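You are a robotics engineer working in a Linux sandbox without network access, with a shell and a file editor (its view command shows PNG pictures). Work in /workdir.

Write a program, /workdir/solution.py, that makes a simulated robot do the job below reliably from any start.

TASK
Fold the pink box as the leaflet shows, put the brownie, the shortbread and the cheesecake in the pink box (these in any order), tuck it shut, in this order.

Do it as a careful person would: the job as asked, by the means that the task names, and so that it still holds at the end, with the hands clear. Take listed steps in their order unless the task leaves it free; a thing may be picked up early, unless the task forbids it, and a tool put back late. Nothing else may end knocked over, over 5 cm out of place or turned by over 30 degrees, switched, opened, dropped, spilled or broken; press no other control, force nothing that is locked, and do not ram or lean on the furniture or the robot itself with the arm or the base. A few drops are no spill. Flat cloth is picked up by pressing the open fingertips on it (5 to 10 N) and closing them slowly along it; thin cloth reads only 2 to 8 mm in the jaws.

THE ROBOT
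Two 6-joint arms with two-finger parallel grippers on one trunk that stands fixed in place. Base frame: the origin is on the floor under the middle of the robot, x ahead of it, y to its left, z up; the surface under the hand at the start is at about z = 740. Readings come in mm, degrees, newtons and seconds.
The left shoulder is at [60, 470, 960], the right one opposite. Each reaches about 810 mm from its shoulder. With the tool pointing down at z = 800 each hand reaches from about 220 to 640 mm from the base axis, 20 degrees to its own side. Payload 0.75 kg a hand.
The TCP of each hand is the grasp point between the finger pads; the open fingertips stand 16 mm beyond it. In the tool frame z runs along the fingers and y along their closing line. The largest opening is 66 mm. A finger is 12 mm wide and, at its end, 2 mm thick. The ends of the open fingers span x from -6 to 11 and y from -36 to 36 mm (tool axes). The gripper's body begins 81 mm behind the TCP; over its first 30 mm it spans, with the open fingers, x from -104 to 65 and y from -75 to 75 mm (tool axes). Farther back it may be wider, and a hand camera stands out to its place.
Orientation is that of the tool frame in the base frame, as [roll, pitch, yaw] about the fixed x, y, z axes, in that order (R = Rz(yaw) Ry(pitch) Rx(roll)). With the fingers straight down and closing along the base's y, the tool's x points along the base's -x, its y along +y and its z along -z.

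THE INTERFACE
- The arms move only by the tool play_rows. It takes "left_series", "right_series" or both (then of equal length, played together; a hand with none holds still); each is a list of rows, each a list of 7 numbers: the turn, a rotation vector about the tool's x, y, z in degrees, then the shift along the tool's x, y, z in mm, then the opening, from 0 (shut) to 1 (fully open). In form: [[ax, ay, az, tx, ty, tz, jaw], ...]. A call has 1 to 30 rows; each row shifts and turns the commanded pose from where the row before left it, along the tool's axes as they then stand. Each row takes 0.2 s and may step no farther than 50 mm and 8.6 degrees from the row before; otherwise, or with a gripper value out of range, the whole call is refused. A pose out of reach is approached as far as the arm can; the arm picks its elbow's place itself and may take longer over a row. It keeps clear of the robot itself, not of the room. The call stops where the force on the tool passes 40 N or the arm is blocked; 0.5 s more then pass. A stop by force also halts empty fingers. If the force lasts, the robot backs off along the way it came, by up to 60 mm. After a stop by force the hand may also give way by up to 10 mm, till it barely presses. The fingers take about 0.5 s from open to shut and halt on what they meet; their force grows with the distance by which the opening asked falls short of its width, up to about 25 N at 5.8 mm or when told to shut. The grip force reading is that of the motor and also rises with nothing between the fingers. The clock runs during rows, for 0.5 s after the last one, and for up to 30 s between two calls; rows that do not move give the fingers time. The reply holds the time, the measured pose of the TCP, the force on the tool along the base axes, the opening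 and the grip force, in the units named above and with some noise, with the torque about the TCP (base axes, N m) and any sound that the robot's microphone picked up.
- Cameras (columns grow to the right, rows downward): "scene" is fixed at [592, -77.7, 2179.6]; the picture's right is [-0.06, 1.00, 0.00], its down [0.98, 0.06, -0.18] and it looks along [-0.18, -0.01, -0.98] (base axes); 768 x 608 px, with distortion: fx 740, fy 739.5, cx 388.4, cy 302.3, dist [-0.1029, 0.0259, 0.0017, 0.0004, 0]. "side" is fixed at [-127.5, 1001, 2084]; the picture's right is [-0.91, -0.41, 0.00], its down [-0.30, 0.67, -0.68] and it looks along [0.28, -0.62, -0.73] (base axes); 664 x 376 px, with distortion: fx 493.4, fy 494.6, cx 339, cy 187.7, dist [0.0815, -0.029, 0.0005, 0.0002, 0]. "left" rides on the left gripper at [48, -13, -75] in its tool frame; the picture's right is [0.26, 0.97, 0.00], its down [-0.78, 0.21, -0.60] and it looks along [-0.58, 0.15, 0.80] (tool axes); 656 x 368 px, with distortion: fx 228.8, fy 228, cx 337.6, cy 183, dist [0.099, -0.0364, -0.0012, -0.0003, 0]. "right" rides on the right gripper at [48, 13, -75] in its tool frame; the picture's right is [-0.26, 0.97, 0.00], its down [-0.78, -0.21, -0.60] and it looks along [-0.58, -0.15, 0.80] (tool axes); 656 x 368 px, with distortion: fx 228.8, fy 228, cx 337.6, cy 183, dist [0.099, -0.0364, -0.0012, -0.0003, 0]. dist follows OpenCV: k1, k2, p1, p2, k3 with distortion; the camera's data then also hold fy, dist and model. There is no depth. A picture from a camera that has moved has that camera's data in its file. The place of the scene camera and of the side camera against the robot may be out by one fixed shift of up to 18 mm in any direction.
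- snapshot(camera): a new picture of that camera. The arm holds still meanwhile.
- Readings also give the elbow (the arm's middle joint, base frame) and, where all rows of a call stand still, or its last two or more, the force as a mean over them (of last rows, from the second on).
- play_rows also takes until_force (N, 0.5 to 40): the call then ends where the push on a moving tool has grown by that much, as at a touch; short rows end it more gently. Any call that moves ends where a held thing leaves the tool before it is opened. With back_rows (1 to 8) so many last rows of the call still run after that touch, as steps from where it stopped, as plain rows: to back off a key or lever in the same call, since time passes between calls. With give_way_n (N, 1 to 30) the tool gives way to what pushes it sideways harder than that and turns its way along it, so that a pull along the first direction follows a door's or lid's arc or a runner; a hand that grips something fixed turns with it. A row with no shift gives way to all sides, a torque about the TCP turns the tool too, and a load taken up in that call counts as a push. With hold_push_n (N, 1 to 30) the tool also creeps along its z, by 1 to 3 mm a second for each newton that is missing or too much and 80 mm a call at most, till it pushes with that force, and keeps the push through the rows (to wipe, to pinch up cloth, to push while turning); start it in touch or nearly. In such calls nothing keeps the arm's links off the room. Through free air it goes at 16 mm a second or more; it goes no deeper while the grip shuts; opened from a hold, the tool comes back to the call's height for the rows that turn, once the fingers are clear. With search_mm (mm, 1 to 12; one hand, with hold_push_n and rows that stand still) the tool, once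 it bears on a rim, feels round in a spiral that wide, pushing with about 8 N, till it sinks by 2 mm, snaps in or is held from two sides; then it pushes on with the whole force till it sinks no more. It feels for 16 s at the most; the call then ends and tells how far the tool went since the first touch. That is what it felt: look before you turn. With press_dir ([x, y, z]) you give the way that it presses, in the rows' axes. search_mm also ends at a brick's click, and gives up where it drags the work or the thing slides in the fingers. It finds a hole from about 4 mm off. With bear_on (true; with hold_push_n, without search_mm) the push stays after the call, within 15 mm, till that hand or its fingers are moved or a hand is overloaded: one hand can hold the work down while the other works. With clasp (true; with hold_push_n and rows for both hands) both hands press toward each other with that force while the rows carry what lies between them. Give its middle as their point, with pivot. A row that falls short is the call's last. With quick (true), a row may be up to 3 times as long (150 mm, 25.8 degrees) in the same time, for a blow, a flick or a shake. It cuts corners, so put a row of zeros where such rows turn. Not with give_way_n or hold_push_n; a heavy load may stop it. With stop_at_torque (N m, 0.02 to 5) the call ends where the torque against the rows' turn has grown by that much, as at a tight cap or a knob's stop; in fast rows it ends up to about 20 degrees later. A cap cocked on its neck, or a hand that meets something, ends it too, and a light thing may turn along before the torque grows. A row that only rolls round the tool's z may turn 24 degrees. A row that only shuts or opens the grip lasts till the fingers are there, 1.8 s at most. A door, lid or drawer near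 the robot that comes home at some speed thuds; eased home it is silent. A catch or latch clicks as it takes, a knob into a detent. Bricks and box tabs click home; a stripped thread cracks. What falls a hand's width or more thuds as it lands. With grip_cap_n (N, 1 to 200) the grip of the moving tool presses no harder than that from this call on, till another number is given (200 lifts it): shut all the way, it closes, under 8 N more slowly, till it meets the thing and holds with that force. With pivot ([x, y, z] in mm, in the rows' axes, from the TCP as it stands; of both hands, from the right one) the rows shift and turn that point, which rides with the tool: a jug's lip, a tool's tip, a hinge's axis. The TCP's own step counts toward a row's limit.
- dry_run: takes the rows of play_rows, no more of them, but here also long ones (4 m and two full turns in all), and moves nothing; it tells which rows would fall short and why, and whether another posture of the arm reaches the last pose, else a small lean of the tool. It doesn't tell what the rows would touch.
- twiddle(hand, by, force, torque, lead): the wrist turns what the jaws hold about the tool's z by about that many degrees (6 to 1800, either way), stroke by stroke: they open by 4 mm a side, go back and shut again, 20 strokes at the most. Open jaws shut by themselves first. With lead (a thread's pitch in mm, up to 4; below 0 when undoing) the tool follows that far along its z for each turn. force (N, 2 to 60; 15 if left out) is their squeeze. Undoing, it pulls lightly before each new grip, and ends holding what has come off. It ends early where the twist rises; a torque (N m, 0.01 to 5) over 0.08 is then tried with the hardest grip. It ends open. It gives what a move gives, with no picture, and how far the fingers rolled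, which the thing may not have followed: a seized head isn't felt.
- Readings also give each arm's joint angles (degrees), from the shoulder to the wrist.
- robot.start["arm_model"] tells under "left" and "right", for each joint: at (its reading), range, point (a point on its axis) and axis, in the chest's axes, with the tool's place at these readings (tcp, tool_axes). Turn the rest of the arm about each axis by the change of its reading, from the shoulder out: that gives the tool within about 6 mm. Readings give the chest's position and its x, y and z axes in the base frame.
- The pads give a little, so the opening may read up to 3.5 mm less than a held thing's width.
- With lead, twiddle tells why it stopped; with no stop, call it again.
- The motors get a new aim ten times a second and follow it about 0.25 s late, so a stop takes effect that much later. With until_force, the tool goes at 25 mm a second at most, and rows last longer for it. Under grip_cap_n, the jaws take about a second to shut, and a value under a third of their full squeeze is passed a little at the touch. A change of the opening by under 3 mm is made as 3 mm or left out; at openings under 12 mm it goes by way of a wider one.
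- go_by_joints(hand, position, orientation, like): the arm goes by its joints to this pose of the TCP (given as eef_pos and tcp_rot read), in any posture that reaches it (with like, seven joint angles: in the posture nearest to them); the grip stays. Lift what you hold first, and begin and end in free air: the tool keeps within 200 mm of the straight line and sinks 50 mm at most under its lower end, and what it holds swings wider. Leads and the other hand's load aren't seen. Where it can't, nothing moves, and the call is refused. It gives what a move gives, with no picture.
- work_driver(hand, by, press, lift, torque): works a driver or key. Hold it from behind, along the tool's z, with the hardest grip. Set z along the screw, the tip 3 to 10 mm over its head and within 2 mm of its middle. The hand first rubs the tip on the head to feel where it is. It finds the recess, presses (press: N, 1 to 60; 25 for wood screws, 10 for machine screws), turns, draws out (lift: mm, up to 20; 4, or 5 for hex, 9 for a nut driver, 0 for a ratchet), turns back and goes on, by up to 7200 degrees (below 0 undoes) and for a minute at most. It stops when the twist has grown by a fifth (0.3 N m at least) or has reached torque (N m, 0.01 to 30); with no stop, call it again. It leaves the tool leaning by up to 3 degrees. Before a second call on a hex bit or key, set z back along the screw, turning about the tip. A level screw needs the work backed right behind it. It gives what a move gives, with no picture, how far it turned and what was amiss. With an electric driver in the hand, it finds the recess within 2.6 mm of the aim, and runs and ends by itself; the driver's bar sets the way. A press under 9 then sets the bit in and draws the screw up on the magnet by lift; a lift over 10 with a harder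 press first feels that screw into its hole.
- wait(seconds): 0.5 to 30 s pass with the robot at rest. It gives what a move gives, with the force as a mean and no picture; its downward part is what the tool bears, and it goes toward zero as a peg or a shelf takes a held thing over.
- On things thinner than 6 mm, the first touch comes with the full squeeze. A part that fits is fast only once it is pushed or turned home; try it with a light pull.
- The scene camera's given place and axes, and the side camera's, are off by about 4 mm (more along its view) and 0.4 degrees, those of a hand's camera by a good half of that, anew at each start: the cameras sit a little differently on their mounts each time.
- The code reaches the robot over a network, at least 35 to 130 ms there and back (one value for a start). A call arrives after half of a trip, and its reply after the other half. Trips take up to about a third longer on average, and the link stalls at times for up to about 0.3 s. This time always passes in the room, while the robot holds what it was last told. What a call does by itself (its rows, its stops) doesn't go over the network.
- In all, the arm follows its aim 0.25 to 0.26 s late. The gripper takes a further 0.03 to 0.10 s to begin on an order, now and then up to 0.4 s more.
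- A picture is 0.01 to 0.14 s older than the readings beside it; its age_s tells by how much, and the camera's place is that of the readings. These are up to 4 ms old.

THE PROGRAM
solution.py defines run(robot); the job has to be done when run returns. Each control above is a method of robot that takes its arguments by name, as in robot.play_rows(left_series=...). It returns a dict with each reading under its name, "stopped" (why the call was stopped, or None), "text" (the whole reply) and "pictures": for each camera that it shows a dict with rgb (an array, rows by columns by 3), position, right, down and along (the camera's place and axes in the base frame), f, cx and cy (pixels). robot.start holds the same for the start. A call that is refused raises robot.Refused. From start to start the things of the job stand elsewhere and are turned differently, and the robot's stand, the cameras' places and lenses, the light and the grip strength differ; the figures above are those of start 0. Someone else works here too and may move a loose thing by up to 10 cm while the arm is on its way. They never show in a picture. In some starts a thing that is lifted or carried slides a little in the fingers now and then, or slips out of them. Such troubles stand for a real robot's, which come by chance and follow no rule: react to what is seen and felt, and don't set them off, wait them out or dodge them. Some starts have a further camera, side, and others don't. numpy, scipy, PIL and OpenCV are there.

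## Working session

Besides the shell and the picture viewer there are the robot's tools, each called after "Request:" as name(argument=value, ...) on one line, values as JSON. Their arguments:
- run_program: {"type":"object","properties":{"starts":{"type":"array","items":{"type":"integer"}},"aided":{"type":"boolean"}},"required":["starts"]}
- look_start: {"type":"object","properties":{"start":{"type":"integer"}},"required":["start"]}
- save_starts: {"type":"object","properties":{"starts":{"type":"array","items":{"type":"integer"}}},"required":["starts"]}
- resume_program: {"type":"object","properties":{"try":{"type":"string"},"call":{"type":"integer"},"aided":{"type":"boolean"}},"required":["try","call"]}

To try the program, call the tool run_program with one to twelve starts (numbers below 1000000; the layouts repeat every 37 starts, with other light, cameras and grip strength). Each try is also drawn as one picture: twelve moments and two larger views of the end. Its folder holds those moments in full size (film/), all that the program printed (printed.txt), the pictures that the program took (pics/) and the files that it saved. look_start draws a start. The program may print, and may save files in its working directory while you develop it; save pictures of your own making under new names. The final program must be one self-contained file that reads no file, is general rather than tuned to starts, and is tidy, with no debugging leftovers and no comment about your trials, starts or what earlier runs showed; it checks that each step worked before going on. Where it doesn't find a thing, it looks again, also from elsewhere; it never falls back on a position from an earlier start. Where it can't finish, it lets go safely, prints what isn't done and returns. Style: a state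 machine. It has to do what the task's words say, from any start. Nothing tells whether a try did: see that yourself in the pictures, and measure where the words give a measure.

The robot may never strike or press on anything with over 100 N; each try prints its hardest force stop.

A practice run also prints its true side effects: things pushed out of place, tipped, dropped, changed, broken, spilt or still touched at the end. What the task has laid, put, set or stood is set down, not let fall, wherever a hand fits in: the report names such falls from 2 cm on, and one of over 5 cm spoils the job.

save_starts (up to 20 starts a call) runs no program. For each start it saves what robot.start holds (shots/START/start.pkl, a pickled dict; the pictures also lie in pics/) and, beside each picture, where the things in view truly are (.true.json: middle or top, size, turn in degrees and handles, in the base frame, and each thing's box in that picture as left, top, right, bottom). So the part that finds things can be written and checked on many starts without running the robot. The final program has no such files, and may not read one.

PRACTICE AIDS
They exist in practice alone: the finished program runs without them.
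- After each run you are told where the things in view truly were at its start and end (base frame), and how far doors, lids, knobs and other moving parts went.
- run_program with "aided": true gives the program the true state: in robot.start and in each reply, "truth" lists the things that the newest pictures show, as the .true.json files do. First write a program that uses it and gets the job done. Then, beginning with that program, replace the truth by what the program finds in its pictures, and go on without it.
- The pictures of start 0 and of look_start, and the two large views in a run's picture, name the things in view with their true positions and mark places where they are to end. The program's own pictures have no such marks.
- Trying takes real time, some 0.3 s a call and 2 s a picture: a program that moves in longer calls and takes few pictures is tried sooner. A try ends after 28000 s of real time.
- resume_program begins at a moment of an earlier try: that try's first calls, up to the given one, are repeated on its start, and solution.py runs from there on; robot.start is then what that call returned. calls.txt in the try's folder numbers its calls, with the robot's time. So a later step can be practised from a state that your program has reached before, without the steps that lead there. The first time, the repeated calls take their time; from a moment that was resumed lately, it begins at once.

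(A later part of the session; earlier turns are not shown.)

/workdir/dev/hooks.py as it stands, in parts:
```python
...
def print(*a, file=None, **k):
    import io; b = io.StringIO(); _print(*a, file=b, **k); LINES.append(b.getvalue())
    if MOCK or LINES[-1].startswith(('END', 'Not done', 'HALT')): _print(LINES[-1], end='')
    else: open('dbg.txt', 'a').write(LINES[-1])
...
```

Request:
run_program(starts=[1,2,5,23], aided=true)

```text
start 1: the program ran to its end; ended at 516 s after 228 calls; force stops 0; side effects: none; picture: runs/081_start1/film.png
truly, at the start (base frame, mm): pink box middle [332.0, -191.0, 741.0], turned -174.0 degrees; brownie middle [360.0, 90.0, 751.0], turned 157.0 degrees; pink box inside top [332.0, -193.0, 743.0], turned -174.0 degrees; shortbread middle [550.0, 43.0, 749.0], turned -67.0 degrees; cheesecake middle [395.0, 234.0, 751.0], turned 133.0 degrees; pink box left side middle [448.0, -179.0, 741.0], turned to 0.0 degrees (shut 90.0, open 0.0); pink box left back ear middle [460.0, -300.0, 741.0], turned to 0.0 degrees (shut 90.0, open 0.0); pink box back wall middle [344.0, -313.0, 741.0], turned to -0.0 degrees (shut 90.0, open 0.0); pink box left front ear middle [436.0, -57.0, 741.0], turned to -0.0 degrees (shut 90.0, open 0.0); pink box front wall middle [319.0, -69.0, 741.0], turned to -0.0 degrees (shut 90.0, open 0.0); pink box inner wall middle [313.0, -12.0, 741.0], turned to 0.0 degrees (shut 90.0, open 0.0); pink box wall top middle [316.0, -41.0, 741.0], turned to -0.0 degrees (shut 90.0, open 0.0); pink box right side middle [215.0, -203.0, 741.0], turned to 0.0 degrees (shut 90.0, open 0.0); pink box right back ear middle [228.0, -324.0, 741.0], turned to 0.0 degrees (shut 90.0, open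 0.0); pink box right front ear middle [203.0, -81.0, 741.0], turned to -0.0 degrees (shut 90.0, open 0.0); pink box left lid wing middle [463.0, -422.0, 741.0], turned to 0.0 degrees (shut 90.0, open 0.0)
truly, at the end (base frame, mm): pink box middle [375.0, -207.0, 742.0], turned 178.0 degrees; brownie middle [520.0, 208.0, 751.0], turned 170.0 degrees; pink box inside top [375.0, -208.0, 743.0], turned 178.0 degrees; shortbread middle [538.0, 309.0, 749.0], turned -44.0 degrees; cheesecake middle [395.0, 234.0, 751.0], turned 133.0 degrees; pink box left side middle [470.0, -210.0, 767.0], turned to 82.4 degrees (shut 90.0, open 0.0); pink box left back ear middle [466.0, -332.0, 767.0], turned to -0.9 degrees (shut 90.0, open 0.0); pink box back wall middle [370.0, -329.0, 742.0], turned to -0.0 degrees (shut 90.0, open 0.0); pink box left front ear middle [475.0, -88.0, 767.0], turned to -0.9 degrees (shut 90.0, open 0.0); pink box left lid wing middle [473.0, -453.0, 742.0], turned to 0.1 degrees (shut 90.0, open 0.0); pink box front wall middle [380.0, -84.0, 742.0], turned to 0.8 degrees (shut 90.0, open 0.0); pink box lid middle [366.0, -446.0, 741.0], turned to 0.0 degrees (shut 90.0, open 0.0); pink box right side middle [258.0, -202.0, 742.0], turned to 1.1 degrees (shut 90.0, open 0.0); pink box right back ear middle [254.0, -324.0, 742.0], turned to 0.6 degrees (shut 90.0, open 0.0); pink box wall top middle [381.0, -55.0, 742.0], turned to 0.0 degrees (shut 90.0, open 0.0); box leaflet middle [728.0, -190.0, 873.0], turned -84.0 degrees
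truly, parts that move: pink box left side turns from 90 (shut) to 0 (open) degrees: 0 at the start, 0 to 138.6 on the way, 82.4 at the end; pink box left back ear turns from 90 (shut) to 0 (open) degrees: 0 at the start, -6.2 to 0.1 on the way, -0.9 at the end; pink box back wall turns from 90 (shut) to 0 (open) degrees: -0 at the start, -0 to 0.3 on the way, -0 at the end; pink box left front ear turns from 90 (shut) to 0 (open) degrees: -0 at the start, -6 to -0 on the way, -0.9 at the end; pink box front wall turns from 90 (shut) to 0 (open) degrees: -0 at the start, -0 to 0.8 on the way, 0.8 at the end; pink box inner wall turns from 90 (shut) to 0 (open) degrees: 0 at the start, 0 to 0 on the way, 0 at the end; pink box wall top turns from 90 (shut) to 0 (open) degrees: -0 at the start, -0 to -0 on the way, 0 at the end; pink box right side turns from 90 (shut) to 0 (open) degrees: 0 at the start, 0 to 1.4 on the way, 1.1 at the end
HALT call 228
END raise the far side troubles 0 visits 1 1 4 9 calls 228 sim 516 real 240 cpu 10

start 2: the program ran to its end; ended at 450 s after 223 calls; force stops 0; side effects: none; picture: runs/081_start2/film.png
truly, at the start (base frame, mm): pink box middle [441.0, -74.0, 741.0], turned 172.0 degrees; brownie middle [627.0, 112.0, 751.0], turned -22.0 degrees; pink box inside top [441.0, -75.0, 743.0], turned 172.0 degrees; shortbread middle [422.0, 255.0, 749.0], turned 97.0 degrees; cheesecake middle [333.0, 180.0, 751.0], turned 30.0 degrees; pink box right side middle [325.0, -57.0, 741.0], turned to 0.0 degrees (shut 90.0, open 0.0); pink box right front ear middle [342.0, 64.0, 741.0], turned to -0.0 degrees (shut 90.0, open 0.0); pink box right back ear middle [308.0, -178.0, 741.0], turned to 0.0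 degrees (shut 90.0, open 0.0); pink box inner wall middle [466.0, 104.0, 741.0], turned to 0.0 degrees (shut 90.0, open 0.0); pink box wall top middle [462.0, 76.0, 741.0], turned to -0.0 degrees (shut 90.0, open 0.0); pink box front wall middle [458.0, 47.0, 741.0], turned to -0.0 degrees (shut 90.0, open 0.0); pink box back wall middle [424.0, -195.0, 741.0], turned to -0.0 degrees (shut 90.0, open 0.0); pink box right lid wing middle [301.0, -299.0, 741.0], turned to 0.0 degrees (shut 90.0, open 0.0); pink box left side middle [557.0, -90.0, 741.0], turned to 0.0 degrees (shut 90.0, open 0.0); pink box left front ear middle [574.0, 31.0, 741.0], turned to -0.0 degrees (shut 90.0, open 0.0); pink box lid middle [408.0, -311.0, 741.0], turned to 0.0 degrees (shut 90.0, open 0.0)
truly, at the end (base frame, mm): pink box middle [363.0, -197.0, 741.0], turned 172.0 degrees; brownie middle [536.0, 208.0, 751.0], turned -24.0 degrees; pink box inside top [363.0, -199.0, 743.0], turned 172.0 degrees; shortbread middle [422.0, 255.0, 749.0], turned 97.0 degrees; cheesecake middle [336.0, 329.0, 751.0], turned 49.0 degrees; pink box back wall middle [346.0, -318.0, 741.0], turned to 0.0 degrees (shut 90.0, open 0.0); pink box left side middle [476.0, -213.0, 754.0], turned to 28.7 degrees (shut 90.0, open 0.0); pink box left back ear middle [459.0, -334.0, 754.0], turned to 0.1 degrees (shut 90.0, open 0.0); pink box right side middle [248.0, -180.0, 742.0], turned to 0.2 degrees (shut 90.0, open 0.0); pink box right back ear middle [230.0, -301.0, 742.0], turned to 0.2 degrees (shut 90.0, open 0.0); pink box front wall middle [381.0, -76.0, 742.0], turned to 0.1 degrees (shut 90.0, open 0.0); pink box lid middle [329.0, -434.0, 741.0], turned to -0.0 degrees (shut 90.0, open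 0.0); pink box left front ear middle [494.0, -92.0, 754.0], turned to -0.0 degrees (shut 90.0, open 0.0); pink box wall top middle [385.0, -47.0, 742.0], turned to -0.0 degrees (shut 90.0, open 0.0); pink box left lid wing middle [435.0, -453.0, 742.0], turned to 0.1 degrees (shut 90.0, open 0.0); pink box right front ear middle [265.0, -59.0, 742.0], turned to -0.0 degrees (shut 90.0, open 0.0)
truly, parts that move: pink box right side turns from 90 (shut) to 0 (open) degrees: 0 at the start, 0 to 0.2 on the way, 0.2 at the end; pink box right front ear turns from 90 (shut) to 0 (open) degrees: -0 at the start, -0 to -0 on the way, -0 at the end; pink box right back ear turns from 90 (shut) to 0 (open) degrees: 0 at the start, 0 to 0.2 on the way, 0.2 at the end; pink box inner wall turns from 90 (shut) to 0 (open) degrees: 0 at the start, 0 to 0 on the way, -0 at the end; pink box wall top turns from 90 (shut) to 0 (open) degrees: -0 at the start, -0 to -0 on the way, -0 at the end; pink box front wall turns from 90 (shut) to 0 (open) degrees: -0 at the start, -0 to 0.3 on the way, 0.1 at the end; pink box back wall turns from 90 (shut) to 0 (open) degrees: -0 at the start, -0 to 0.2 on the way, 0 at the end; pink box right lid wing turns from 90 (shut) to 0 (open) degrees: 0 at the start, 0 to 0.1 on the way, 0 at the end
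HALT call 223
END raise the far side troubles 0 visits 1 1 4 9 calls 223 sim 450 real 223 cpu 9

start 5: the program ran to its end; ended at 2299 s after 919 calls; force stops 20, the hardest at 63 N; side effects: brownie broken; picture: runs/081_start5/film.png
truly, at the start (base frame, mm): pink box middle [378.0, -94.0, 741.0], turned -175.0 degrees; brownie middle [416.0, 212.0, 751.0], turned -138.0 degrees; pink box inside top [378.0, -96.0, 743.0], turned -175.0 degrees; shortbread middle [358.0, 323.0, 749.0], turned 161.0 degrees; cheesecake middle [648.0, 286.0, 751.0], turned -109.0 degrees; pink box front wall middle [368.0, 28.0, 741.0], turned to -0.0 degrees (shut 90.0, open 0.0); pink box right side middle [262.0, -104.0, 741.0], turned to 0.0 degrees (shut 90.0, open 0.0); pink box wall top middle [365.0, 56.0, 741.0], turned to -0.0 degrees (shut 90.0, open 0.0); pink box right front ear middle [251.0, 18.0, 741.0], turned to -0.0 degrees (shut 90.0, open 0.0); pink box inner wall middle [363.0, 85.0, 741.0], turned to 0.0 degrees (shut 90.0, open 0.0); pink box left side middle [495.0, -84.0, 741.0], turned to 0.0 degrees (shut 90.0, open 0.0); pink box left front ear middle [484.0, 38.0, 741.0], turned to -0.0 degrees (shut 90.0, open 0.0); pink box back wall middle [389.0, -216.0, 741.0], turned to -0.0 degrees (shut 90.0, open 0.0); pink box right back ear middle [272.0, -226.0, 741.0], turned to 0.0 degrees (shut 90.0, open 0.0); pink box left back ear middle [506.0, -205.0, 741.0], turned to 0.0 degrees (shut 90.0, open 0.0); pink box lid middle [399.0, -333.0, 741.0], turned to 0.0 degrees (shut 90.0, open 0.0)
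truly, at the end (base frame, mm): pink box middle [358.0, -16.0, 741.0], turned 180.0 degrees; brownie middle [418.0, 213.0, 749.0], turned -144.0 degrees; pink box inside top [358.0, -18.0, 743.0], turned 180.0 degrees; shortbread middle [357.0, 332.0, 749.0], turned 161.0 degrees; cheesecake middle [542.0, 288.0, 751.0], turned -111.0 degrees; pink box wall top middle [359.0, 128.0, 767.0], turned to 46.2 degrees (shut 90.0, open 0.0); pink box inner wall middle [359.0, 108.0, 785.0], turned to 73.2 degrees (shut 90.0, open 0.0); pink box front wall middle [359.0, 104.0, 753.0], turned to 25.9 degrees (shut 90.0, open 0.0); pink box right front ear middle [292.0, 84.0, 771.0], turned to 78.6 degrees (shut 90.0, open 0.0); pink box left front ear middle [426.0, 82.0, 771.0], turned to 78.7 degrees (shut 90.0, open 0.0); pink box right side middle [263.0, -15.0, 767.0], turned to 81.7 degrees (shut 90.0, open 0.0); pink box left side middle [453.0, -17.0, 767.0], turned to 81.5 degrees (shut 90.0, open 0.0); pink box right back ear middle [290.0, -108.0, 771.0], turned to 91.5 degrees (shut 90.0, open 0.0); pink box left back ear middle [425.0, -115.0, 771.0], turned to 79.9 degrees (shut 90.0, open 0.0); pink box back wall middle [357.0, -138.0, 741.0], turned to 0.0 degrees (shut 90.0, open 0.0); pink box lid flap middle [355.0, -356.0, 760.0], turned to 63.4 degrees (shut 90.0, open 0.0)
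truly, parts that move: pink box front wall turns from 90 (shut) to 0 (open) degrees: -0 at the start, -0.2 to 90.6 on the way, 25.9 at the end; pink box right side turns from 90 (shut) to 0 (open) degrees: 0 at the start, 0 to 137.7 on the way, 81.7 at the end; pink box wall top turns from 90 (shut) to 0 (open) degrees: -0 at the start, -0 to 79.6 on the way, 46.2 at the end; pink box right front ear turns from 90 (shut) to 0 (open) degrees: -0 at the start, -4.6 to 140 on the way, 78.6 at the end; pink box inner wall turns from 90 (shut) to 0 (open) degrees: 0 at the start, 0 to 123.6 on the way, 73.2 at the end; pink box left side turns from 90 (shut) to 0 (open) degrees: 0 at the start, 0 to 137.1 on the way, 81.5 at the end; pink box left front ear turns from 90 (shut) to 0 (open) degrees: -0 at the start, -3.6 to 141.6 on the way, 78.7 at the end; pink box back wall turns from 90 (shut) to 0 (open) degrees: -0 at the start, -1.1 to 1.9 on the way, 0 at the end
HALT call 919
END raise the back wall troubles 23 visits 1 3 2 6 4 3 2 2 2 4 3 6 3 5 3 7 9 calls 919 sim 2299 real 1116 cpu 79

start 23: the program ran to its end; ended at 2185 s after 866 calls; force stops 0; side effects: none; picture: runs/081_start23/film.png
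truly, at the start (base frame, mm): pink box middle [396.0, -62.0, 741.0], turned 178.0 degrees; brownie middle [436.0, 206.0, 751.0], turned -148.0 degrees; pink box inside top [396.0, -64.0, 743.0], turned 178.0 degrees; shortbread middle [308.0, 267.0, 749.0], turned -5.0 degrees; cheesecake middle [529.0, 270.0, 751.0], turned 179.0 degrees; pink box right side middle [279.0, -57.0, 741.0], turned to 0.0 degrees (shut 90.0, open 0.0); pink box front wall middle [401.0, 60.0, 741.0], turned to -0.0 degrees (shut 90.0, open 0.0); pink box back wall middle [391.0, -184.0, 741.0], turned to -0.0 degrees (shut 90.0, open 0.0); pink box right front ear middle [284.0, 65.0, 741.0], turned to -0.0 degrees (shut 90.0, open 0.0); pink box right back ear middle [274.0, -179.0, 741.0], turned to 0.0 degrees (shut 90.0, open 0.0); pink box wall top middle [402.0, 89.0, 741.0], turned to -0.0 degrees (shut 90.0, open 0.0); pink box left side middle [513.0, -67.0, 741.0], turned to 0.0 degrees (shut 90.0, open 0.0); pink box inner wall middle [404.0, 117.0, 741.0], turned to 0.0 degrees (shut 90.0, open 0.0); pink box left front ear middle [518.0, 55.0, 741.0], turned to -0.0 degrees (shut 90.0, open 0.0); pink box left back ear middle [508.0, -189.0, 741.0], turned to 0.0 degrees (shut 90.0, open 0.0); pink box lid middle [386.0, -301.0, 741.0], turned to 0.0 degrees (shut 90.0, open 0.0)
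truly, at the end (base frame, mm): pink box middle [377.0, -76.0, 742.0], turned 179.0 degrees; brownie middle [436.0, 206.0, 751.0], turned -148.0 degrees; pink box inside top [377.0, -78.0, 743.0], turned 179.0 degrees; shortbread middle [308.0, 267.0, 749.0], turned -5.0 degrees; cheesecake middle [529.0, 270.0, 751.0], turned 179.0 degrees; pink box wall top middle [381.0, 66.0, 770.0], turned to 46.6 degrees (shut 90.0, open 0.0); pink box inner wall middle [380.0, 45.0, 786.0], turned to 73.1 degrees (shut 90.0, open 0.0); pink box front wall middle [380.0, 43.0, 754.0], turned to 28.9 degrees (shut 90.0, open 0.0); pink box left front ear middle [446.0, 19.0, 771.0], turned to 82.3 degrees (shut 90.0, open 0.0); pink box right front ear middle [313.0, 23.0, 771.0], turned to 81.6 degrees (shut 90.0, open 0.0); pink box left side middle [473.0, -79.0, 767.0], turned to 81.6 degrees (shut 90.0, open 0.0); pink box right side middle [282.0, -74.0, 767.0], turned to 81.7 degrees (shut 90.0, open 0.0); pink box lid flap middle [369.0, -417.0, 760.0], turned to 63.0 degrees (shut 90.0, open 0.0); pink box right lid wing middle [283.0, -317.0, 762.0], turned to 87.7 degrees (shut 90.0, open 0.0); pink box right back ear middle [308.0, -167.0, 771.0], turned to 91.0 degrees (shut 90.0, open 0.0); pink box left back ear middle [442.0, -176.0, 771.0], turned to 80.7 degrees (shut 90.0, open 0.0)
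truly, parts that move: pink box right side turns from 90 (shut) to 0 (open) degrees: 0 at the start, 0 to 138.2 on the way, 81.7 at the end; pink box front wall turns from 90 (shut) to 0 (open) degrees: -0 at the start, -0.2 to 90.6 on the way, 28.9 at the end; pink box back wall turns from 90 (shut) to 0 (open) degrees: -0 at the start, -0.8 to 0.6 on the way, -0.1 at the end; pink box right front ear turns from 90 (shut) to 0 (open) degrees: -0 at the start, -5.4 to 139.6 on the way, 81.6 at the end; pink box right back ear turns from 90 (shut) to 0 (open) degrees: 0 at the start, -5.6 to 153.7 on the way, 91 at the end; pink box wall top turns from 90 (shut) to 0 (open) degrees: -0 at the start, -0 to 80.1 on the way, 46.6 at the end; pink box left side turns from 90 (shut) to 0 (open) degrees: 0 at the start, 0 to 137.6 on the way, 81.6 at the end; pink box inner wall turns from 90 (shut) to 0 (open) degrees: 0 at the start, -0.2 to 124.2 on the way, 73.1 at the end
HALT call 866
END raise the back wall troubles 8 visits 1 1 1 6 4 3 2 2 2 4 3 5 3 5 3 7 9 calls 866 sim 2185 real 1115 cpu 141
```

```bash
cd /workdir; cat > dev/sh.py <<'EOF'
"""compact dbg"""
import sys,re,glob
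for f in sorted(glob.glob(f'/workdir/runs/{sys.argv[1]}*/dbg.txt')):
    out=[]; on=len(sys.argv)<3
    for l in open(f):
        l=' '.join(l.split())
        if not on:
            on=sys.argv[2] in l; continue
        if len(sys.argv)>3 and sys.argv[3] in l: break
        l=l.replace('[ ','[').replace('. ',' ').replace('.]',']').replace('-0 ','0 ')
        if l.startswith('Done'): out.append('\n'); continue
        m=re.match(r'look (\d+) [a-z ]+(\[.*)',l)
        if m: l=m.group(2)
        m=re.match(r'> (\d+) \d+s (\w+) (.*)margin (.*)',l)
        if m: l='>%s %s m%s'%(m.group(1),m.group(2) if m.group(2)!='steadied' else m.group(3).split()[0],m.group(4))
        out.append(l+'; ')
    print('##',f.split('/')[-2],''.join(out))
EOF
python3 dev/sh.py 081
```

```text
## 081_start1 
cal [7, 5] [0.6 0 -0.5 -2.5 0.8 1.5] [1.1 0.1 0 -0.8 -2.1 -1.2]; delta [2.7 3.7 0 ]; 
cake brownie [360.0, 90.0, 751.0] 0 err [-2.7 -1.7 1 ]; >42 move_cake m51; grip brownie 42.1; still brownie 42.1; cake brownie [403.0, 147.0, 751.0] 0 err [10.3 -9.7 4 ]; cake brownie [403.0, 147.0, 751.0] 0 err [3.3 -4.7 4 ]; >61 move_cake m40; grip brownie 45.1; still brownie 45.1; cake brownie [520.0, 208.0, 751.0] 0 err [-1.7 -3.7 4 ]; cake shortbread [550.0, 43.0, 749.0] 0 err [-0.7 -1.7 1 ]; >80 move_cake m28; grip shortbread 33.8; still shortbread 33.8; cake shortbread [538.0, 309.0, 749.0] 0 err [-2.7 -2.7 0 ]; 
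[334 -187 96] FS=0; >102 drag m96; [363 -195 94] FS=0; >114 prise m40; [346 -196 92] FS=6; >133 prise m40; [330 -198 92] FS=18; >152 drag m91; [368 -198 90] FS=18; >166 scoop m45; [333 -198 89] FS=18; >184 drag m91; [368 -198 88] FS=18; >200 scoop m50; [377 -201 88] FS=74; >217 scoop m44; 
## 081_start2 
cal [7, 8] [-1.2 -0.3 0.6 3 -2.4 -0.2] [-0.8 -0.1 0 2.3 -2.2 0.1]; delta [8.2 1.8 0 ]; 
cake cheesecake [333.0, 180.0, 751.0] 0 err [-1.2 -0.8 0 ]; >42 move_cake m48; grip cheesecake 35.8; still cheesecake 35.8; cake cheesecake [336.0, 329.0, 751.0] 0 err [-2.2 -1.8 1 ]; cake brownie [627.0, 112.0, 751.0] 0 err [-0.2 0.2 -2 ]; >57 move_cake m12; grip brownie 44.2; still brownie 44.2; cake brownie [667.0, 182.0, 751.0] 0 err [-1.2 -0.8 -3 ]; cake brownie [667.0, 182.0, 751.0] 0 err [-1.2 0.2 -3 ]; >79 move_cake m11; grip brownie 43.8; still brownie 43.8; cake brownie [536.0, 208.0, 751.0] 0 err [-1.2 -1.8 2 ]; 
[449 -72 82] FS=0; >102 drag m59; [408 -148 81] FS=0; >118 drag m98; [383 -185 82] FS=0; >133 prise m59; [372 -184 81] FS=10; >152 drag m102; [379 -190 81] FS=10; >170 drag m102; [378 -194 82] FS=10; >183 prise m56; [365 -192 81] FS=29; >201 drag m97; [370 -195 82] FS=29; >217 drag m101; 
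## 081_start23 
cal [5, 8] [0.4 0.4 -0.3 -1.2 -1.4 -0.3] [-0.2 0.1 -0.5 -0.1 0.2 -0.5]; delta [3.4 -1.3 0 ]; 

[399 -64 88] FS=0; >40 drag m74; [382 -155 87] FS=0; >55 drag m95; [373 -188 87] FS=0; >69 prise m44; [369 -188 87] FS=9; >88 prise m44; [356 -187 87] FS=24; >107 scoop m46; [355 -192 89] FS=82; 
[355 -192 89] NS=1; >129 carry m16; [444 -150 91] NS=1; >142 prise m55; [459 -149 90] NS=24; >162 scoop m17; [454 -152 90] NS=82 nfe=-1; 
[453 -152 90] fbe=-1; >187 carry m19; [380 -221 91] fbe=-1; >201 turn_ear m86; [384 -214 88] fbe=81; 
[384 -214 88] nbe=-1; >221 turn_ear m18; [379 -204 93] nbe=80; 
[379 -204 93] nfe=-1; >241 turn_ear m15; [374 -207 91] nfe=82; 
[374 -207 91] ffe=-1; >264 turn_ear m36; [380 -209 94] ffe=83; 
[380 -209 94] IW=-0; >286 carry m59; [374 -245 91] IW=-0; >300 prise m57; [374 -256 91] IW=17; >319 scoop m42; [372 -251 92] RIM=4 IW=69; 
[372 -251 92] FW=1; >342 carry m40; [385 -92 91] FW=1; >359 lock_front m15; [387 -89 91] FW=90 RIM=76 IW=103 FS=89 ffe=90 NS=89 nfe=90; 
[387 -89 91] fw=0; >449 carry m39; [382 -34 91] fw=0; >464 prise m28; [377 -32 90] fw=13; >481 scoop m28; [383 -39 91] fw=72; >494 flatten m24; [379 -39 91] fw=91; 
[379 -39 91] FL=0; >512 prise m71; [376 -20 92] FL=23; >530 scoop m76; [361 -22 94] FL=64; 
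[361 -22 94] nw=1; >552 carry m25; [433 -3 91] nw=1; >568 prise m53; [447 0 91] nw=24; >586 scoop m36; [444 -2 91] nw=82; >604 flatten m64; [451 1 92] nw=88; 
[451 1 92] nbe=80; >626 carry m52; [402 -16 91] nbe=80; >641 turn_ear m68; [402 -17 91] FW=52 RIM=44 IW=70 FS=84 ffe=84 NS=84 nfe=83 nbe=92; 
[402 -17 91] fbe=81; >671 turn_ear m23; Trouble (square the far back ear): the left hand missed the card; [405 -54 91] FW=35 IW=72 FS=82 ffe=79 fbe=81 NS=82 nfe=80; >687 turn_ear m13; Trouble (square the far back ear): the left hand missed the card; [409 -90 92] FW=29 fbe=81; >701 carry m36; [403 -50 91] fbe=81; >717 turn_ear m4; Trouble (square the far back ear): the left hand missed the card; [407 -77 90] fbe=81; >733 carry m36; [402 -51 90] fbe=81; >750 turn_ear m6; Trouble (square the far back ear): the left hand missed the card; [407 -81 89] fbe=81; 
[407 -81 89] LID=0; >772 carry m17; [376 -51 90] LID=0; >782 lift_lid m4; Trouble (raise the back wall): the left hand missed the card; [380 -85 89] LID=0 ffe=83 nfe=82; >794 carry m17; [374 -52 90] LID=0; >805 lift_lid m6; Trouble (raise the back wall): the left hand missed the card; [377 -84 89] LID=0; >820 carry m17; [375 -50 90] LID=0; >834 lift_lid m7; Trouble (raise the back wall): the left hand missed the card; [378 -81 89] LID=0; >847 carry m16; [378 -51 90] LID=0; >857 lift_lid m8; Trouble (raise the back wall): the left hand missed the card; 
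## 081_start5 
Trouble (calibrate the arms): too few views of the blank; Trouble (calibrate the arms): too few views of the blank; cal [4, 8] [-0.4 -0.2 0.2 1.1 0.2 1.6] [-0.2 0 -0.1 0.8 0.4 -2.2]; delta [-0.7 -0.1 0 ]; 
cake cheesecake [648.0, 286.0, 751.0] 0 err [0.7 0.1 1 ]; >96 move_cake m16; grip cheesecake 38.5; still cheesecake 38.3; cake cheesecake [542.0, 288.0, 751.0] 0 err [-0.3 -0.9 1 ]; 
[377 -94 95] FS=0; >119 drag m88; [373 -167 92] FS=0; >133 prise m42; [368 -166 92] FS=9; >152 prise m43; [354 -167 92] FS=24; >171 drag m95; [365 -190 91] FS=24; >184 scoop m38; [375 -195 91] FS=81; 
[375 -195 91] NS=0; >208 carry m17; [445 -153 91] NS=0; >222 prise m56; [462 -152 91] NS=23; >242 scoop m22; [456 -145 91] NS=82 nbe=-1; 
[456 -145 91] fbe=-1; >267 carry m18; [384 -221 90] fbe=-1; >280 turn_ear m98; [390 -212 86] fbe=80; 
[390 -212 86] nbe=-1; >300 turn_ear m18; [385 -201 91] nbe=80; 
[385 -201 91] nfe=-1; >319 turn_ear m18; [381 -203 89] nfe=82; 
[381 -203 89] ffe=-1; >342 turn_ear m23; [384 -209 91] ffe=83; 
[384 -209 91] IW=-0; >364 carry m78; [374 -243 90] IW=-0; >380 prise m55; [374 -254 91] IW=18; >395 scoop m41; [371 -252 91] RIM=4 IW=69; 
[371 -252 91] FW=1; >418 carry m26; [398 -92 91] FW=1; >433 lock_front m13; [398 -91 91] FW=90 RIM=76 IW=103 FS=89 ffe=90 NS=89 nfe=90; 
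[398 -91 91] fw=1; >519 carry m39; [385 -39 91] fw=1; >531 prise m26; [379 -39 91] fw=9; >549 prise m25; [371 -37 89] fw=27; >567 scoop m18; [374 -43 89] fw=82; >584 flatten m26; [370 -42 89] fw=92; 
[370 -42 89] FL=1; >603 prise m62; [367 -25 90] FL=24; >621 scoop m68; [358 -26 92] FL=64; 
[358 -27 92] nw=1; >641 carry m25; [432 -3 91] nw=1; >656 prise m53; [443 -2 92] nw=24; >674 scoop m36; [440 -1 92] nw=82; >690 flatten m63; [447 2 93] nw=91; 
[447 2 93] nbe=80; >712 carry m52; [403 -16 90] nbe=80; >725 turn_ear m64; [403 -9 90] FW=52 RIM=43 IW=70 FS=84 ffe=84 NS=84 nfe=83 nbe=92; 
[402 -9 90] fbe=80; >754 turn_ear m16; Trouble (square the far back ear): the left hand missed the card; [408 -45 91] FW=26 RIM=46 IW=73 FS=82 ffe=79 fbe=80 NS=82 nfe=79; >769 carry m17; [377 -2 90] fbe=80; >785 turn_ear m9; !! 792 ['stopped in row 3 (left hand): the force on the tool passed its limit at 44 N (the readings are from after the stop); the commanded pose is n']; Trouble (square the far back ear): stopped in row 3 (left hand): the force on the tool passed its limit at 44 N (the readings are from after the stop); [377 -3 90] fbe=80; >801 turn_ear m9; !! 808 ['stopped in row 2 (left hand): the force on the tool passed its limit at 56 N (the readings are from after the stop); the commanded pose is n']; Trouble (square the far back ear): stopped in row 2 (left hand): the force on the tool passed its limit at 56 N (the readings are from after the stop); !! 809 ['stopped in row 4 (left hand): the force on the tool passed its limit at 42 N (the readings are from after the stop); the commanded pose is n']; Trouble in drawing back: stopped in row 4 (left hand): the force on the tool passed its limit at 42 N (the readings are from after the stop); [377 -3 90] fbe=80; >816 turn_ear m9; !!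 818 ['stopped in row 26 (left hand): the force on the tool passed its limit at 52 N (the readings are from after the stop); the commanded pose is ']; Trouble (square the far back ear): stopped in row 26 (left hand): the force on the tool passed its limit at 52 N (the readings are from after the stop); !! 819 ['stopped in row 4 (left hand): the force on the tool passed its limit at 41 N (the readings are from after the stop); the commanded pose is n']; Trouble in drawing back: stopped in row 4 (left hand): the force on the tool passed its limit at 41 N (the readings are from after the stop); [377 -3 90] fbe=80; >826 turn_ear m9; !! 828 ['stopped in row 26 (left hand): the force on the tool passed its limit at 52 N (the readings are from after the stop); the commanded pose is ']; Trouble (square the far back ear): stopped in row 26 (left hand): the force on the tool passed its limit at 52 N (the readings are from after the stop); !! 829 ['stopped in row 4 (left hand): the force on the tool passed its limit at 40 N (the readings are from after the stop); the commanded pose is n']; Trouble in drawing back: stopped in row 4 (left hand): the force on the tool passed its limit at 40 N (the readings are from after the stop); [377 -3 90] fbe=80; 
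[377 -2 90] LID=0; >842 carry m31; [357 -16 89] LID=-0; >856 lift_lid m4; !! 858 ['stopped in row 26 (left hand): the force on the tool passed its limit at 51 N (the readings are from after the stop); the commanded pose is ']; Trouble (raise the back wall): stopped in row 26 (left hand): the force on the tool passed its limit at 51 N (the readings are from after the stop); [357 -16 89] LID=-0; >866 lift_lid m4; !! 873 ['stopped in row 3 (left hand): the force on the tool passed its limit at 42 N (the readings are from after the stop); the commanded pose is n']; Trouble (raise the back wall): stopped in row 3 (left hand): the force on the tool passed its limit at 42 N (the readings are from after the stop); !! 874 ['stopped in row 3 (left hand): the force on the tool passed its limit at 43 N (the readings are from after the stop); the commanded pose is n']; Trouble in drawing back: stopped in row 3 (left hand): the force on the tool passed its limit at 43 N (the readings are from after the stop); [357 -16 89] LID=-0; >880 lift_lid m4; !! 882 ['stopped in row 25 (left hand): the force on the tool passed its limit at 60 N (the readings are from after the stop); the commanded pose is ']; Trouble (raise the back wall): stopped in row 25 (left hand): the force on the tool passed its limit at 60 N (the readings are from after the stop); !! 883 ['stopped in row 3 (left hand): the force on the tool passed its limit at 49 N (the readings are from after the stop); the commanded pose is n']; Trouble in drawing back: stopped in row 3 (left hand): the force on the tool passed its limit at 49 N (the readings are from after the stop); [357 -16 89] LID=-0; >889 lift_lid m4; !! 891 ['stopped in row 25 (left hand): the force on the tool passed its limit at 63 N (the readings are from after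 the stop); the commanded pose is ']; Trouble (raise the back wall): stopped in row 25 (left hand): the force on the tool passed its limit at 63 N (the readings are from after the stop); !! 892 ['stopped in row 3 (left hand): the force on the tool passed its limit at 50 N (the readings are from after the stop); the commanded pose is n']; Trouble in drawing back: stopped in row 3 (left hand): the force on the tool passed its limit at 50 N (the readings are from after the stop); [357 -16 89] LID=-0; >898 lift_lid m4; !! 900 ['stopped in row 25 (left hand): the force on the tool passed its limit at 57 N (the readings are from after the stop); the commanded pose is ']; Trouble (raise the back wall): stopped in row 25 (left hand): the force on the tool passed its limit at 57 N (the readings are from after the stop); !! 901 ['stopped in row 3 (left hand): the force on the tool passed its limit at 49 N (the readings are from after the stop); the commanded pose is n']; Trouble in drawing back: stopped in row 3 (left hand): the force on the tool passed its limit at 49 N (the readings are from after the stop); [357 -16 89] LID=-0; >907 lift_lid m4; !! 909 ['stopped in row 24 (left hand): the force on the tool passed its limit at 40 N (the readings are from after the stop); the commanded pose is ']; Trouble (raise the back wall): stopped in row 24 (left hand): the force on the tool passed its limit at 40 N (the readings are from after the stop); !! 910 ['stopped in row 3 (left hand): the force on the tool passed its limit at 47 N (the readings are from after the stop); the commanded pose is n']; Trouble in drawing back: stopped in row 3 (left hand): the force on the tool passed its limit at 47 N (the readings are from after the stop); [357 -16 89] LID=-0; >916 lift_lid m4; !! 918 ['stopped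 in row 25 (left hand): the force on the tool passed its limit at 53 N (the readings are from after the stop); the commanded pose is ']; Trouble (raise the back wall): stopped in row 25 (left hand): the force on the tool passed its limit at 53 N (the readings are from after the stop); !! 919 ['stopped in row 3 (left hand): the force on the tool passed its limit at 46 N (the readings are from after the stop); the commanded pose is n']; Trouble in drawing back: stopped in row 3 (left hand): the force on the tool passed its limit at 46 N (the readings are from after the stop); 
```

```bash
cd /workdir; python3 dev/dy.py 081_start2 104 112 r; python3 dev/dy.py 081_start2 155 163 r; echo; python3 dev/dy.py 081_start23 642 664 lr FW RIM IW nbe | sed 's/miss \[[^]]*\]//g; s/gf [0-9]*//g'; grep -n -i "click" runs/081_start23/calls.txt | head; grep -c . runs/081_start23/calls.txt; sed -n 400,402p runs/081_start23/calls.txt | cut -c1-200
```

```text
104 210s r tips [-17.2 -13.7 8.3] [-83.1 -13.5 8.3] miss [-0.2 1.5 -6.7] w 65.9/66 gf 0 F [6 -6 -3]/[0 0 0] | box [0 0 0]
105 212s r tips [-20. -12.8 9.8] [-85.9 -12.7 10.7] miss [-3. 2.4 -4.8] w 65.9/66 gf 0 F [1 -2 -3]/[0 0 0] | box [0 0 0]
106 212s r tips [-17.5 -15. 13.8] [-83.4 -15. 13.9] miss [-0.5 0.1 -1.2] w 65.9/66 gf 0 F [2 -3 -3]/[0 0 0] | box [0 0 0]
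107 213s r tips [-17.6 -14.9 14.1] [-83.5 -14.9 14.2] miss [-0.6 0.3 -0.9] w 65.9/66 gf 0 F [0 0 -4]/[0 0 0] | box [0 0 0]
108 214s r tips [-16.1 -16. 16.5] [-82. -16. 16.2] miss [0.9 -0.9 1.4] w 65.9/66 gf 0 F [5 -4 -3]/[0 0 0] | box [0 0 0]
109 216s r tips [-17.4 -15.4 3.9] [-83. -15.5 3.7] miss [-0.2 -0.3 0.8] w 65.6/66 gf 0 F [-3 1 6]/[0 0 -9] | box [0 0 0]
110 219s r tips [-151.4 44.8 3.6] [-216.3 35.2 3.3] miss [1.6 1.4 0.5] w 65.6/66 gf 0 F [6 -3 2]/[-3 1 -9] | box [-81 30 -1]
111 220s r tips [-151.4 45. 3.6] [-216.6 35.5 3.3] miss [-0.3 -0. 0.5] w 65.9/66 gf 0 F [0 -2 2]/[0 0 -9] | box [-81 31 -1]
112 221s r tips [-150.1 45.9 19.9] [-215.3 36.1 19.5] miss [1. 0.7 2.7] w 65.9/66 gf 0 F [0 -2 -3]/[0 0 0] | box [-81 31 -1]
155 315s r tips [-18.7 -15.8 17.5] [-84.3 -15.5 17.5] miss [-1.5 -0.5 2.5] w 65.6/66 gf 0 F [-4 3 1]/[0 0 0] | box [0 0 0]
156 316s r tips [-16.5 -16.1 16.8] [-82.1 -15.9 16.9] miss [0.7 -0.9 1.8] w 65.6/66 gf 0 F [-4 3 2]/[0 0 0] | box [0 0 0]
157 317s r tips [-16.8 -16.3 15. ] [-82.4 -16.3 14.9] miss [0.4 -1.2 -0. ] w 65.6/66 gf 0 F [1 -1 1]/[0 0 0] | box [0 0 0]
158 318s r tips [-16.9 -14. 15. ] [-82.5 -13.5 14.9] miss [0.3 1.4 -0.1] w 65.6/66 gf 0 F [-2 1 1]/[0 0 0] | box [0 0 0]
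159 320s r tips [-16.5 -14.3 3.7] [-82.4 -13.9 3.5] miss [0.5 1.1 0.5] w 65.9/66 gf 1 F [0 -2 13]/[0 0 -9] | box [0 0 0]
160 322s r tips [-35.6 -20.7 3.9] [-100.5 -30.1 3.6] miss [-4.5 -2.2 0.7] w 65.6/66 gf 0 F [1 -1 2]/[-3 -2 -9] | box [-9 -9 0]
161 323s r tips [-26.3 -12.3 3.6] [-91.3 -23. 3.3] miss [-0. 2.3 0.4] w 65.9/66 gf 0 F [-4 0 6]/[3 2 -9] | box [-2 -4 0]
162 324s r tips [-31.2 -18. 3.4] [-95.7 -27.9 3.4] miss [-0.2 1.5 0.4] w 65.3/66 gf 0 F [0 5 6]/[-3 -3 -9] | box [-5 -8 0]
163 324s r tips [-30.8 -18.1 3.7] [-96. -28. 3.4] miss [0.4 1. 0.6] w 65.9/66 gf 0 F [1 -2 8]/[0 0 -9] | box [-5 -8 0]

642 1556s l tips [523.7 118.1 256.2] [458.2 119.5 258.2]  w 65.6/66  F [0 0 0]/[0 0 0] r tips [-425.6 139.7 255.1] [-491.4 140.7 254.2]  w 65.8/66  F [1 -3 2]/[0 0 0] | box [0 0 0] FW=90? RIM=73? IW=106? nbe=80
643 1562s l tips [106.6 -47.3 59.4] [77. -47.2 59.3]  w 29.6/30  F [1 1 2]/[0 0 0] r tips [-425.6 140.2 254.8] [-491.4 141.4 253.8]  w 65.8/66  F [0 -2 1]/[0 0 0] | box [0 0 0] FW=90 RIM=73 IW=106 nbe=80
644 1563s l tips [107. -50.3 59.3] [77.4 -50.1 59.3]  w 29.6/30  F [-4 -3 -1]/[0 0 0] r tips [-425.6 140.3 254.7] [-491.4 141.5 253.7]  w 65.8/66  F [0 -2 -1]/[0 0 0] | box [0 0 0] FW=90 RIM=73 IW=106 nbe=80
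645 1564s l tips [107.7 -51.1 59.5] [78.1 -51.1 59.5]  w 29.6/30  F [-6 -5 -1]/[0 0 0] r tips [-425.6 140.4 254.7] [-491.4 141.6 253.7]  w 65.8/66  F [0 -2 1]/[0 0 0] | box [0 0 0] FW=90 RIM=73 IW=106 nbe=80
646 1565s l tips [109. -50.3 56.8] [79.4 -50.3 56.9]  w 29.6/30  F [-8 -7 -1]/[0 0 0] r tips [-425.6 140.5 254.6] [-491.4 141.7 253.6]  w 65.8/66  F [-1 -3 0]/[0 0 0] | box [0 0 0] FW=90 RIM=73 IW=106 nbe=80
647 1566s l tips [109.6 -48.6 58.5] [80. -48.7 58.5]  w 29.6/30  F [0 2 -3]/[0 0 0] r tips [-425.6 140.5 254.6] [-491.4 141.7 253.6]  w 65.8/66  F [0 -2 0]/[0 0 0] | box [0 0 0] FW=90 RIM=73 IW=106 nbe=80
648 1568s l tips [98.3 -50.5 30.6] [90. -50.5 30.7]  w 8.3/0  F [4 4 2]/[0 0 0] r tips [-425.6 140.7 254.5] [-491.4 141.9 253.5]  w 65.8/66  F [0 -2 0]/[0 0 0] | box [0 0 0] FW=90 RIM=73 IW=107 nbe=80
649 1573s l tips [98.5 -50.4 30.6] [90.2 -50.4 30.7]  w 8.3/0  F [3 2 3]/[0 0 0] r tips [-86.9 48.8 70. ] [-116.3 53.8 69.8]  w 29.8/30  F [-4 4 2]/[0 0 0] | box [0 1 0] FW=90 RIM=73 IW=107 nbe=80
650 1574s l tips [98.5 -50.4 30.6] [90.2 -50.4 30.7]  w 8.3/0  F [4 3 3]/[0 0 0] r tips [-86. 50.1 67.9] [-115.4 55.1 67.7]  w 29.8/30  F [-4 4 1]/[0 0 0] | box [0 1 0] FW=90 RIM=73 IW=107 nbe=80
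651 1575s l tips [98.5 -50.4 30.6] [90.2 -50.4 30.7]  w 8.3/0  F [3 3 4]/[0 0 0] r tips [-86.9 48. 66.7] [-116.3 53.1 66.5]  w 29.8/30  F [-5 4 0]/[0 0 0] | box [0 1 0] FW=90 RIM=73 IW=107 nbe=80
652 1576s l tips [98.5 -50.4 30.6] [90.2 -50.4 30.7]  w 8.3/0  F [4 3 3]/[0 0 0] r tips [-86.5 47.3 66.7] [-115.8 52.4 66.5]  w 29.8/30  F [-5 3 1]/[0 0 0] | box [0 0 0] FW=90 RIM=73 IW=107 nbe=80
653 1578s l tips [98.4 -50.4 30.5] [90.1 -50.4 30.6]  w 8.3/0  F [4 3 3]/[0 0 0] r tips [-99.9 48.9 35.1] [-101.7 49.2 35.1]  w 1.8/0  F [1 -1 4]/[0 0 0] | box [0 0 0] FW=90 RIM=73 IW=107 nbe=81
654 1582s l tips [98.6 -50.8 30.5] [90.3 -50.8 30.6]  w 8.3/0  F [3 1 3]/[0 0 0] r tips [-54.7 71.9 34.1] [-55.6 70.2 34.1]  w 1.9/0  F [2 -3 6]/[0 0 0] | box [0 0 0] FW=90 RIM=73 IW=107 nbe=153
655 1592s l tips [98.7 -50.9 30.5] [90.4 -50.9 30.6]  w 8.3/0  F [1 1 4]/[0 0 0] r tips [-54.5 72.2 34.2] [-55.3 70.5 34.2]  w 1.9/0  F [0 0 4]/[0 0 0] | box [0 0 0] FW=90 RIM=73 IW=107 nbe=154
656 1594s l tips [98.7 -51. 30.5] [90.4 -51. 30.6]  w 8.3/0  F [1 1 5]/[0 0 0] r tips [-91.4 46.9 34.9] [-93.2 46.9 34.9]  w 1.8/0  F [4 -4 0]/[0 0 0] | box [0 0 0] FW=90 RIM=73 IW=107 nbe=92
657 1597s l tips [98.7 -51. 30.5] [90.4 -51. 30.6]  w 8.3/0  F [2 0 4]/[0 0 0] r tips [-78.3 51.2 78.6] [-106.1 50.5 78.7]  w 27.8/28  F [-1 0 -3]/[0 0 0] | box [0 -1 1] FW=90 RIM=73 IW=108 nbe=92
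658 1600s l tips [108. -49.9 72.6] [80.3 -50. 72.6]  w 27.7/28  F [-1 1 -3]/[0 0 0] r tips [-77.4 50.8 79.6] [-105.2 50.2 79.7]  w 27.8/28  F [0 0 -3]/[0 0 0] | box [-1 0 0] FW=52 RIM=44 IW=70 nbe=92
659 1605s l tips [524.4 116.8 257.7] [458.6 117.9 259. ]  w 65.8/66  F [0 -4 2]/[0 0 0] r tips [-76.4 50.5 81.3] [-104.2 49.9 81.2]  w 27.8/28  F [1 0 -2]/[0 0 0] | box [-1 0 0] FW=52 RIM=44? IW=70 nbe=92
660 1610s l tips [524.3 117.6 257.2] [458.5 118.7 258.5]  w 65.8/66  F [-1 -3 1]/[0 0 0] r tips [-47.3 36.2 191. ] [-47.4 102. 190.7]  w 65.8/66  F [2 -2 -2]/[0 0 0] | box [-1 0 0] FW=52 RIM=44 IW=70 nbe=92
662 1616s l tips [524.4 118.2 256.7] [458.7 119.2 258. ]  w 65.8/66  F [-1 -2 0]/[0 0 0] r tips [-119.8 80.4 191.2] [-138.8 17.4 190. ]  w 65.8/66  F [5 -4 0]/[0 0 0] | box [-1 0 0] FW=52? RIM=44? IW=70 nbe=92
663 1618s l tips [524.4 118.2 256.7] [458.7 119.2 258. ]  w 65.8/66  F [-1 -1 1]/[0 0 0] r tips [-137.8 80.6 190.9] [-138.3 14.8 190.8]  w 65.8/66  F [2 -2 -1]/[0 0 0] | box [-1 0 0] FW=52? RIM=44? IW=70 nbe=92
866
400 929.1 s play_rows
401 930.1 s play_rows
402 931.0 s play_rows
```

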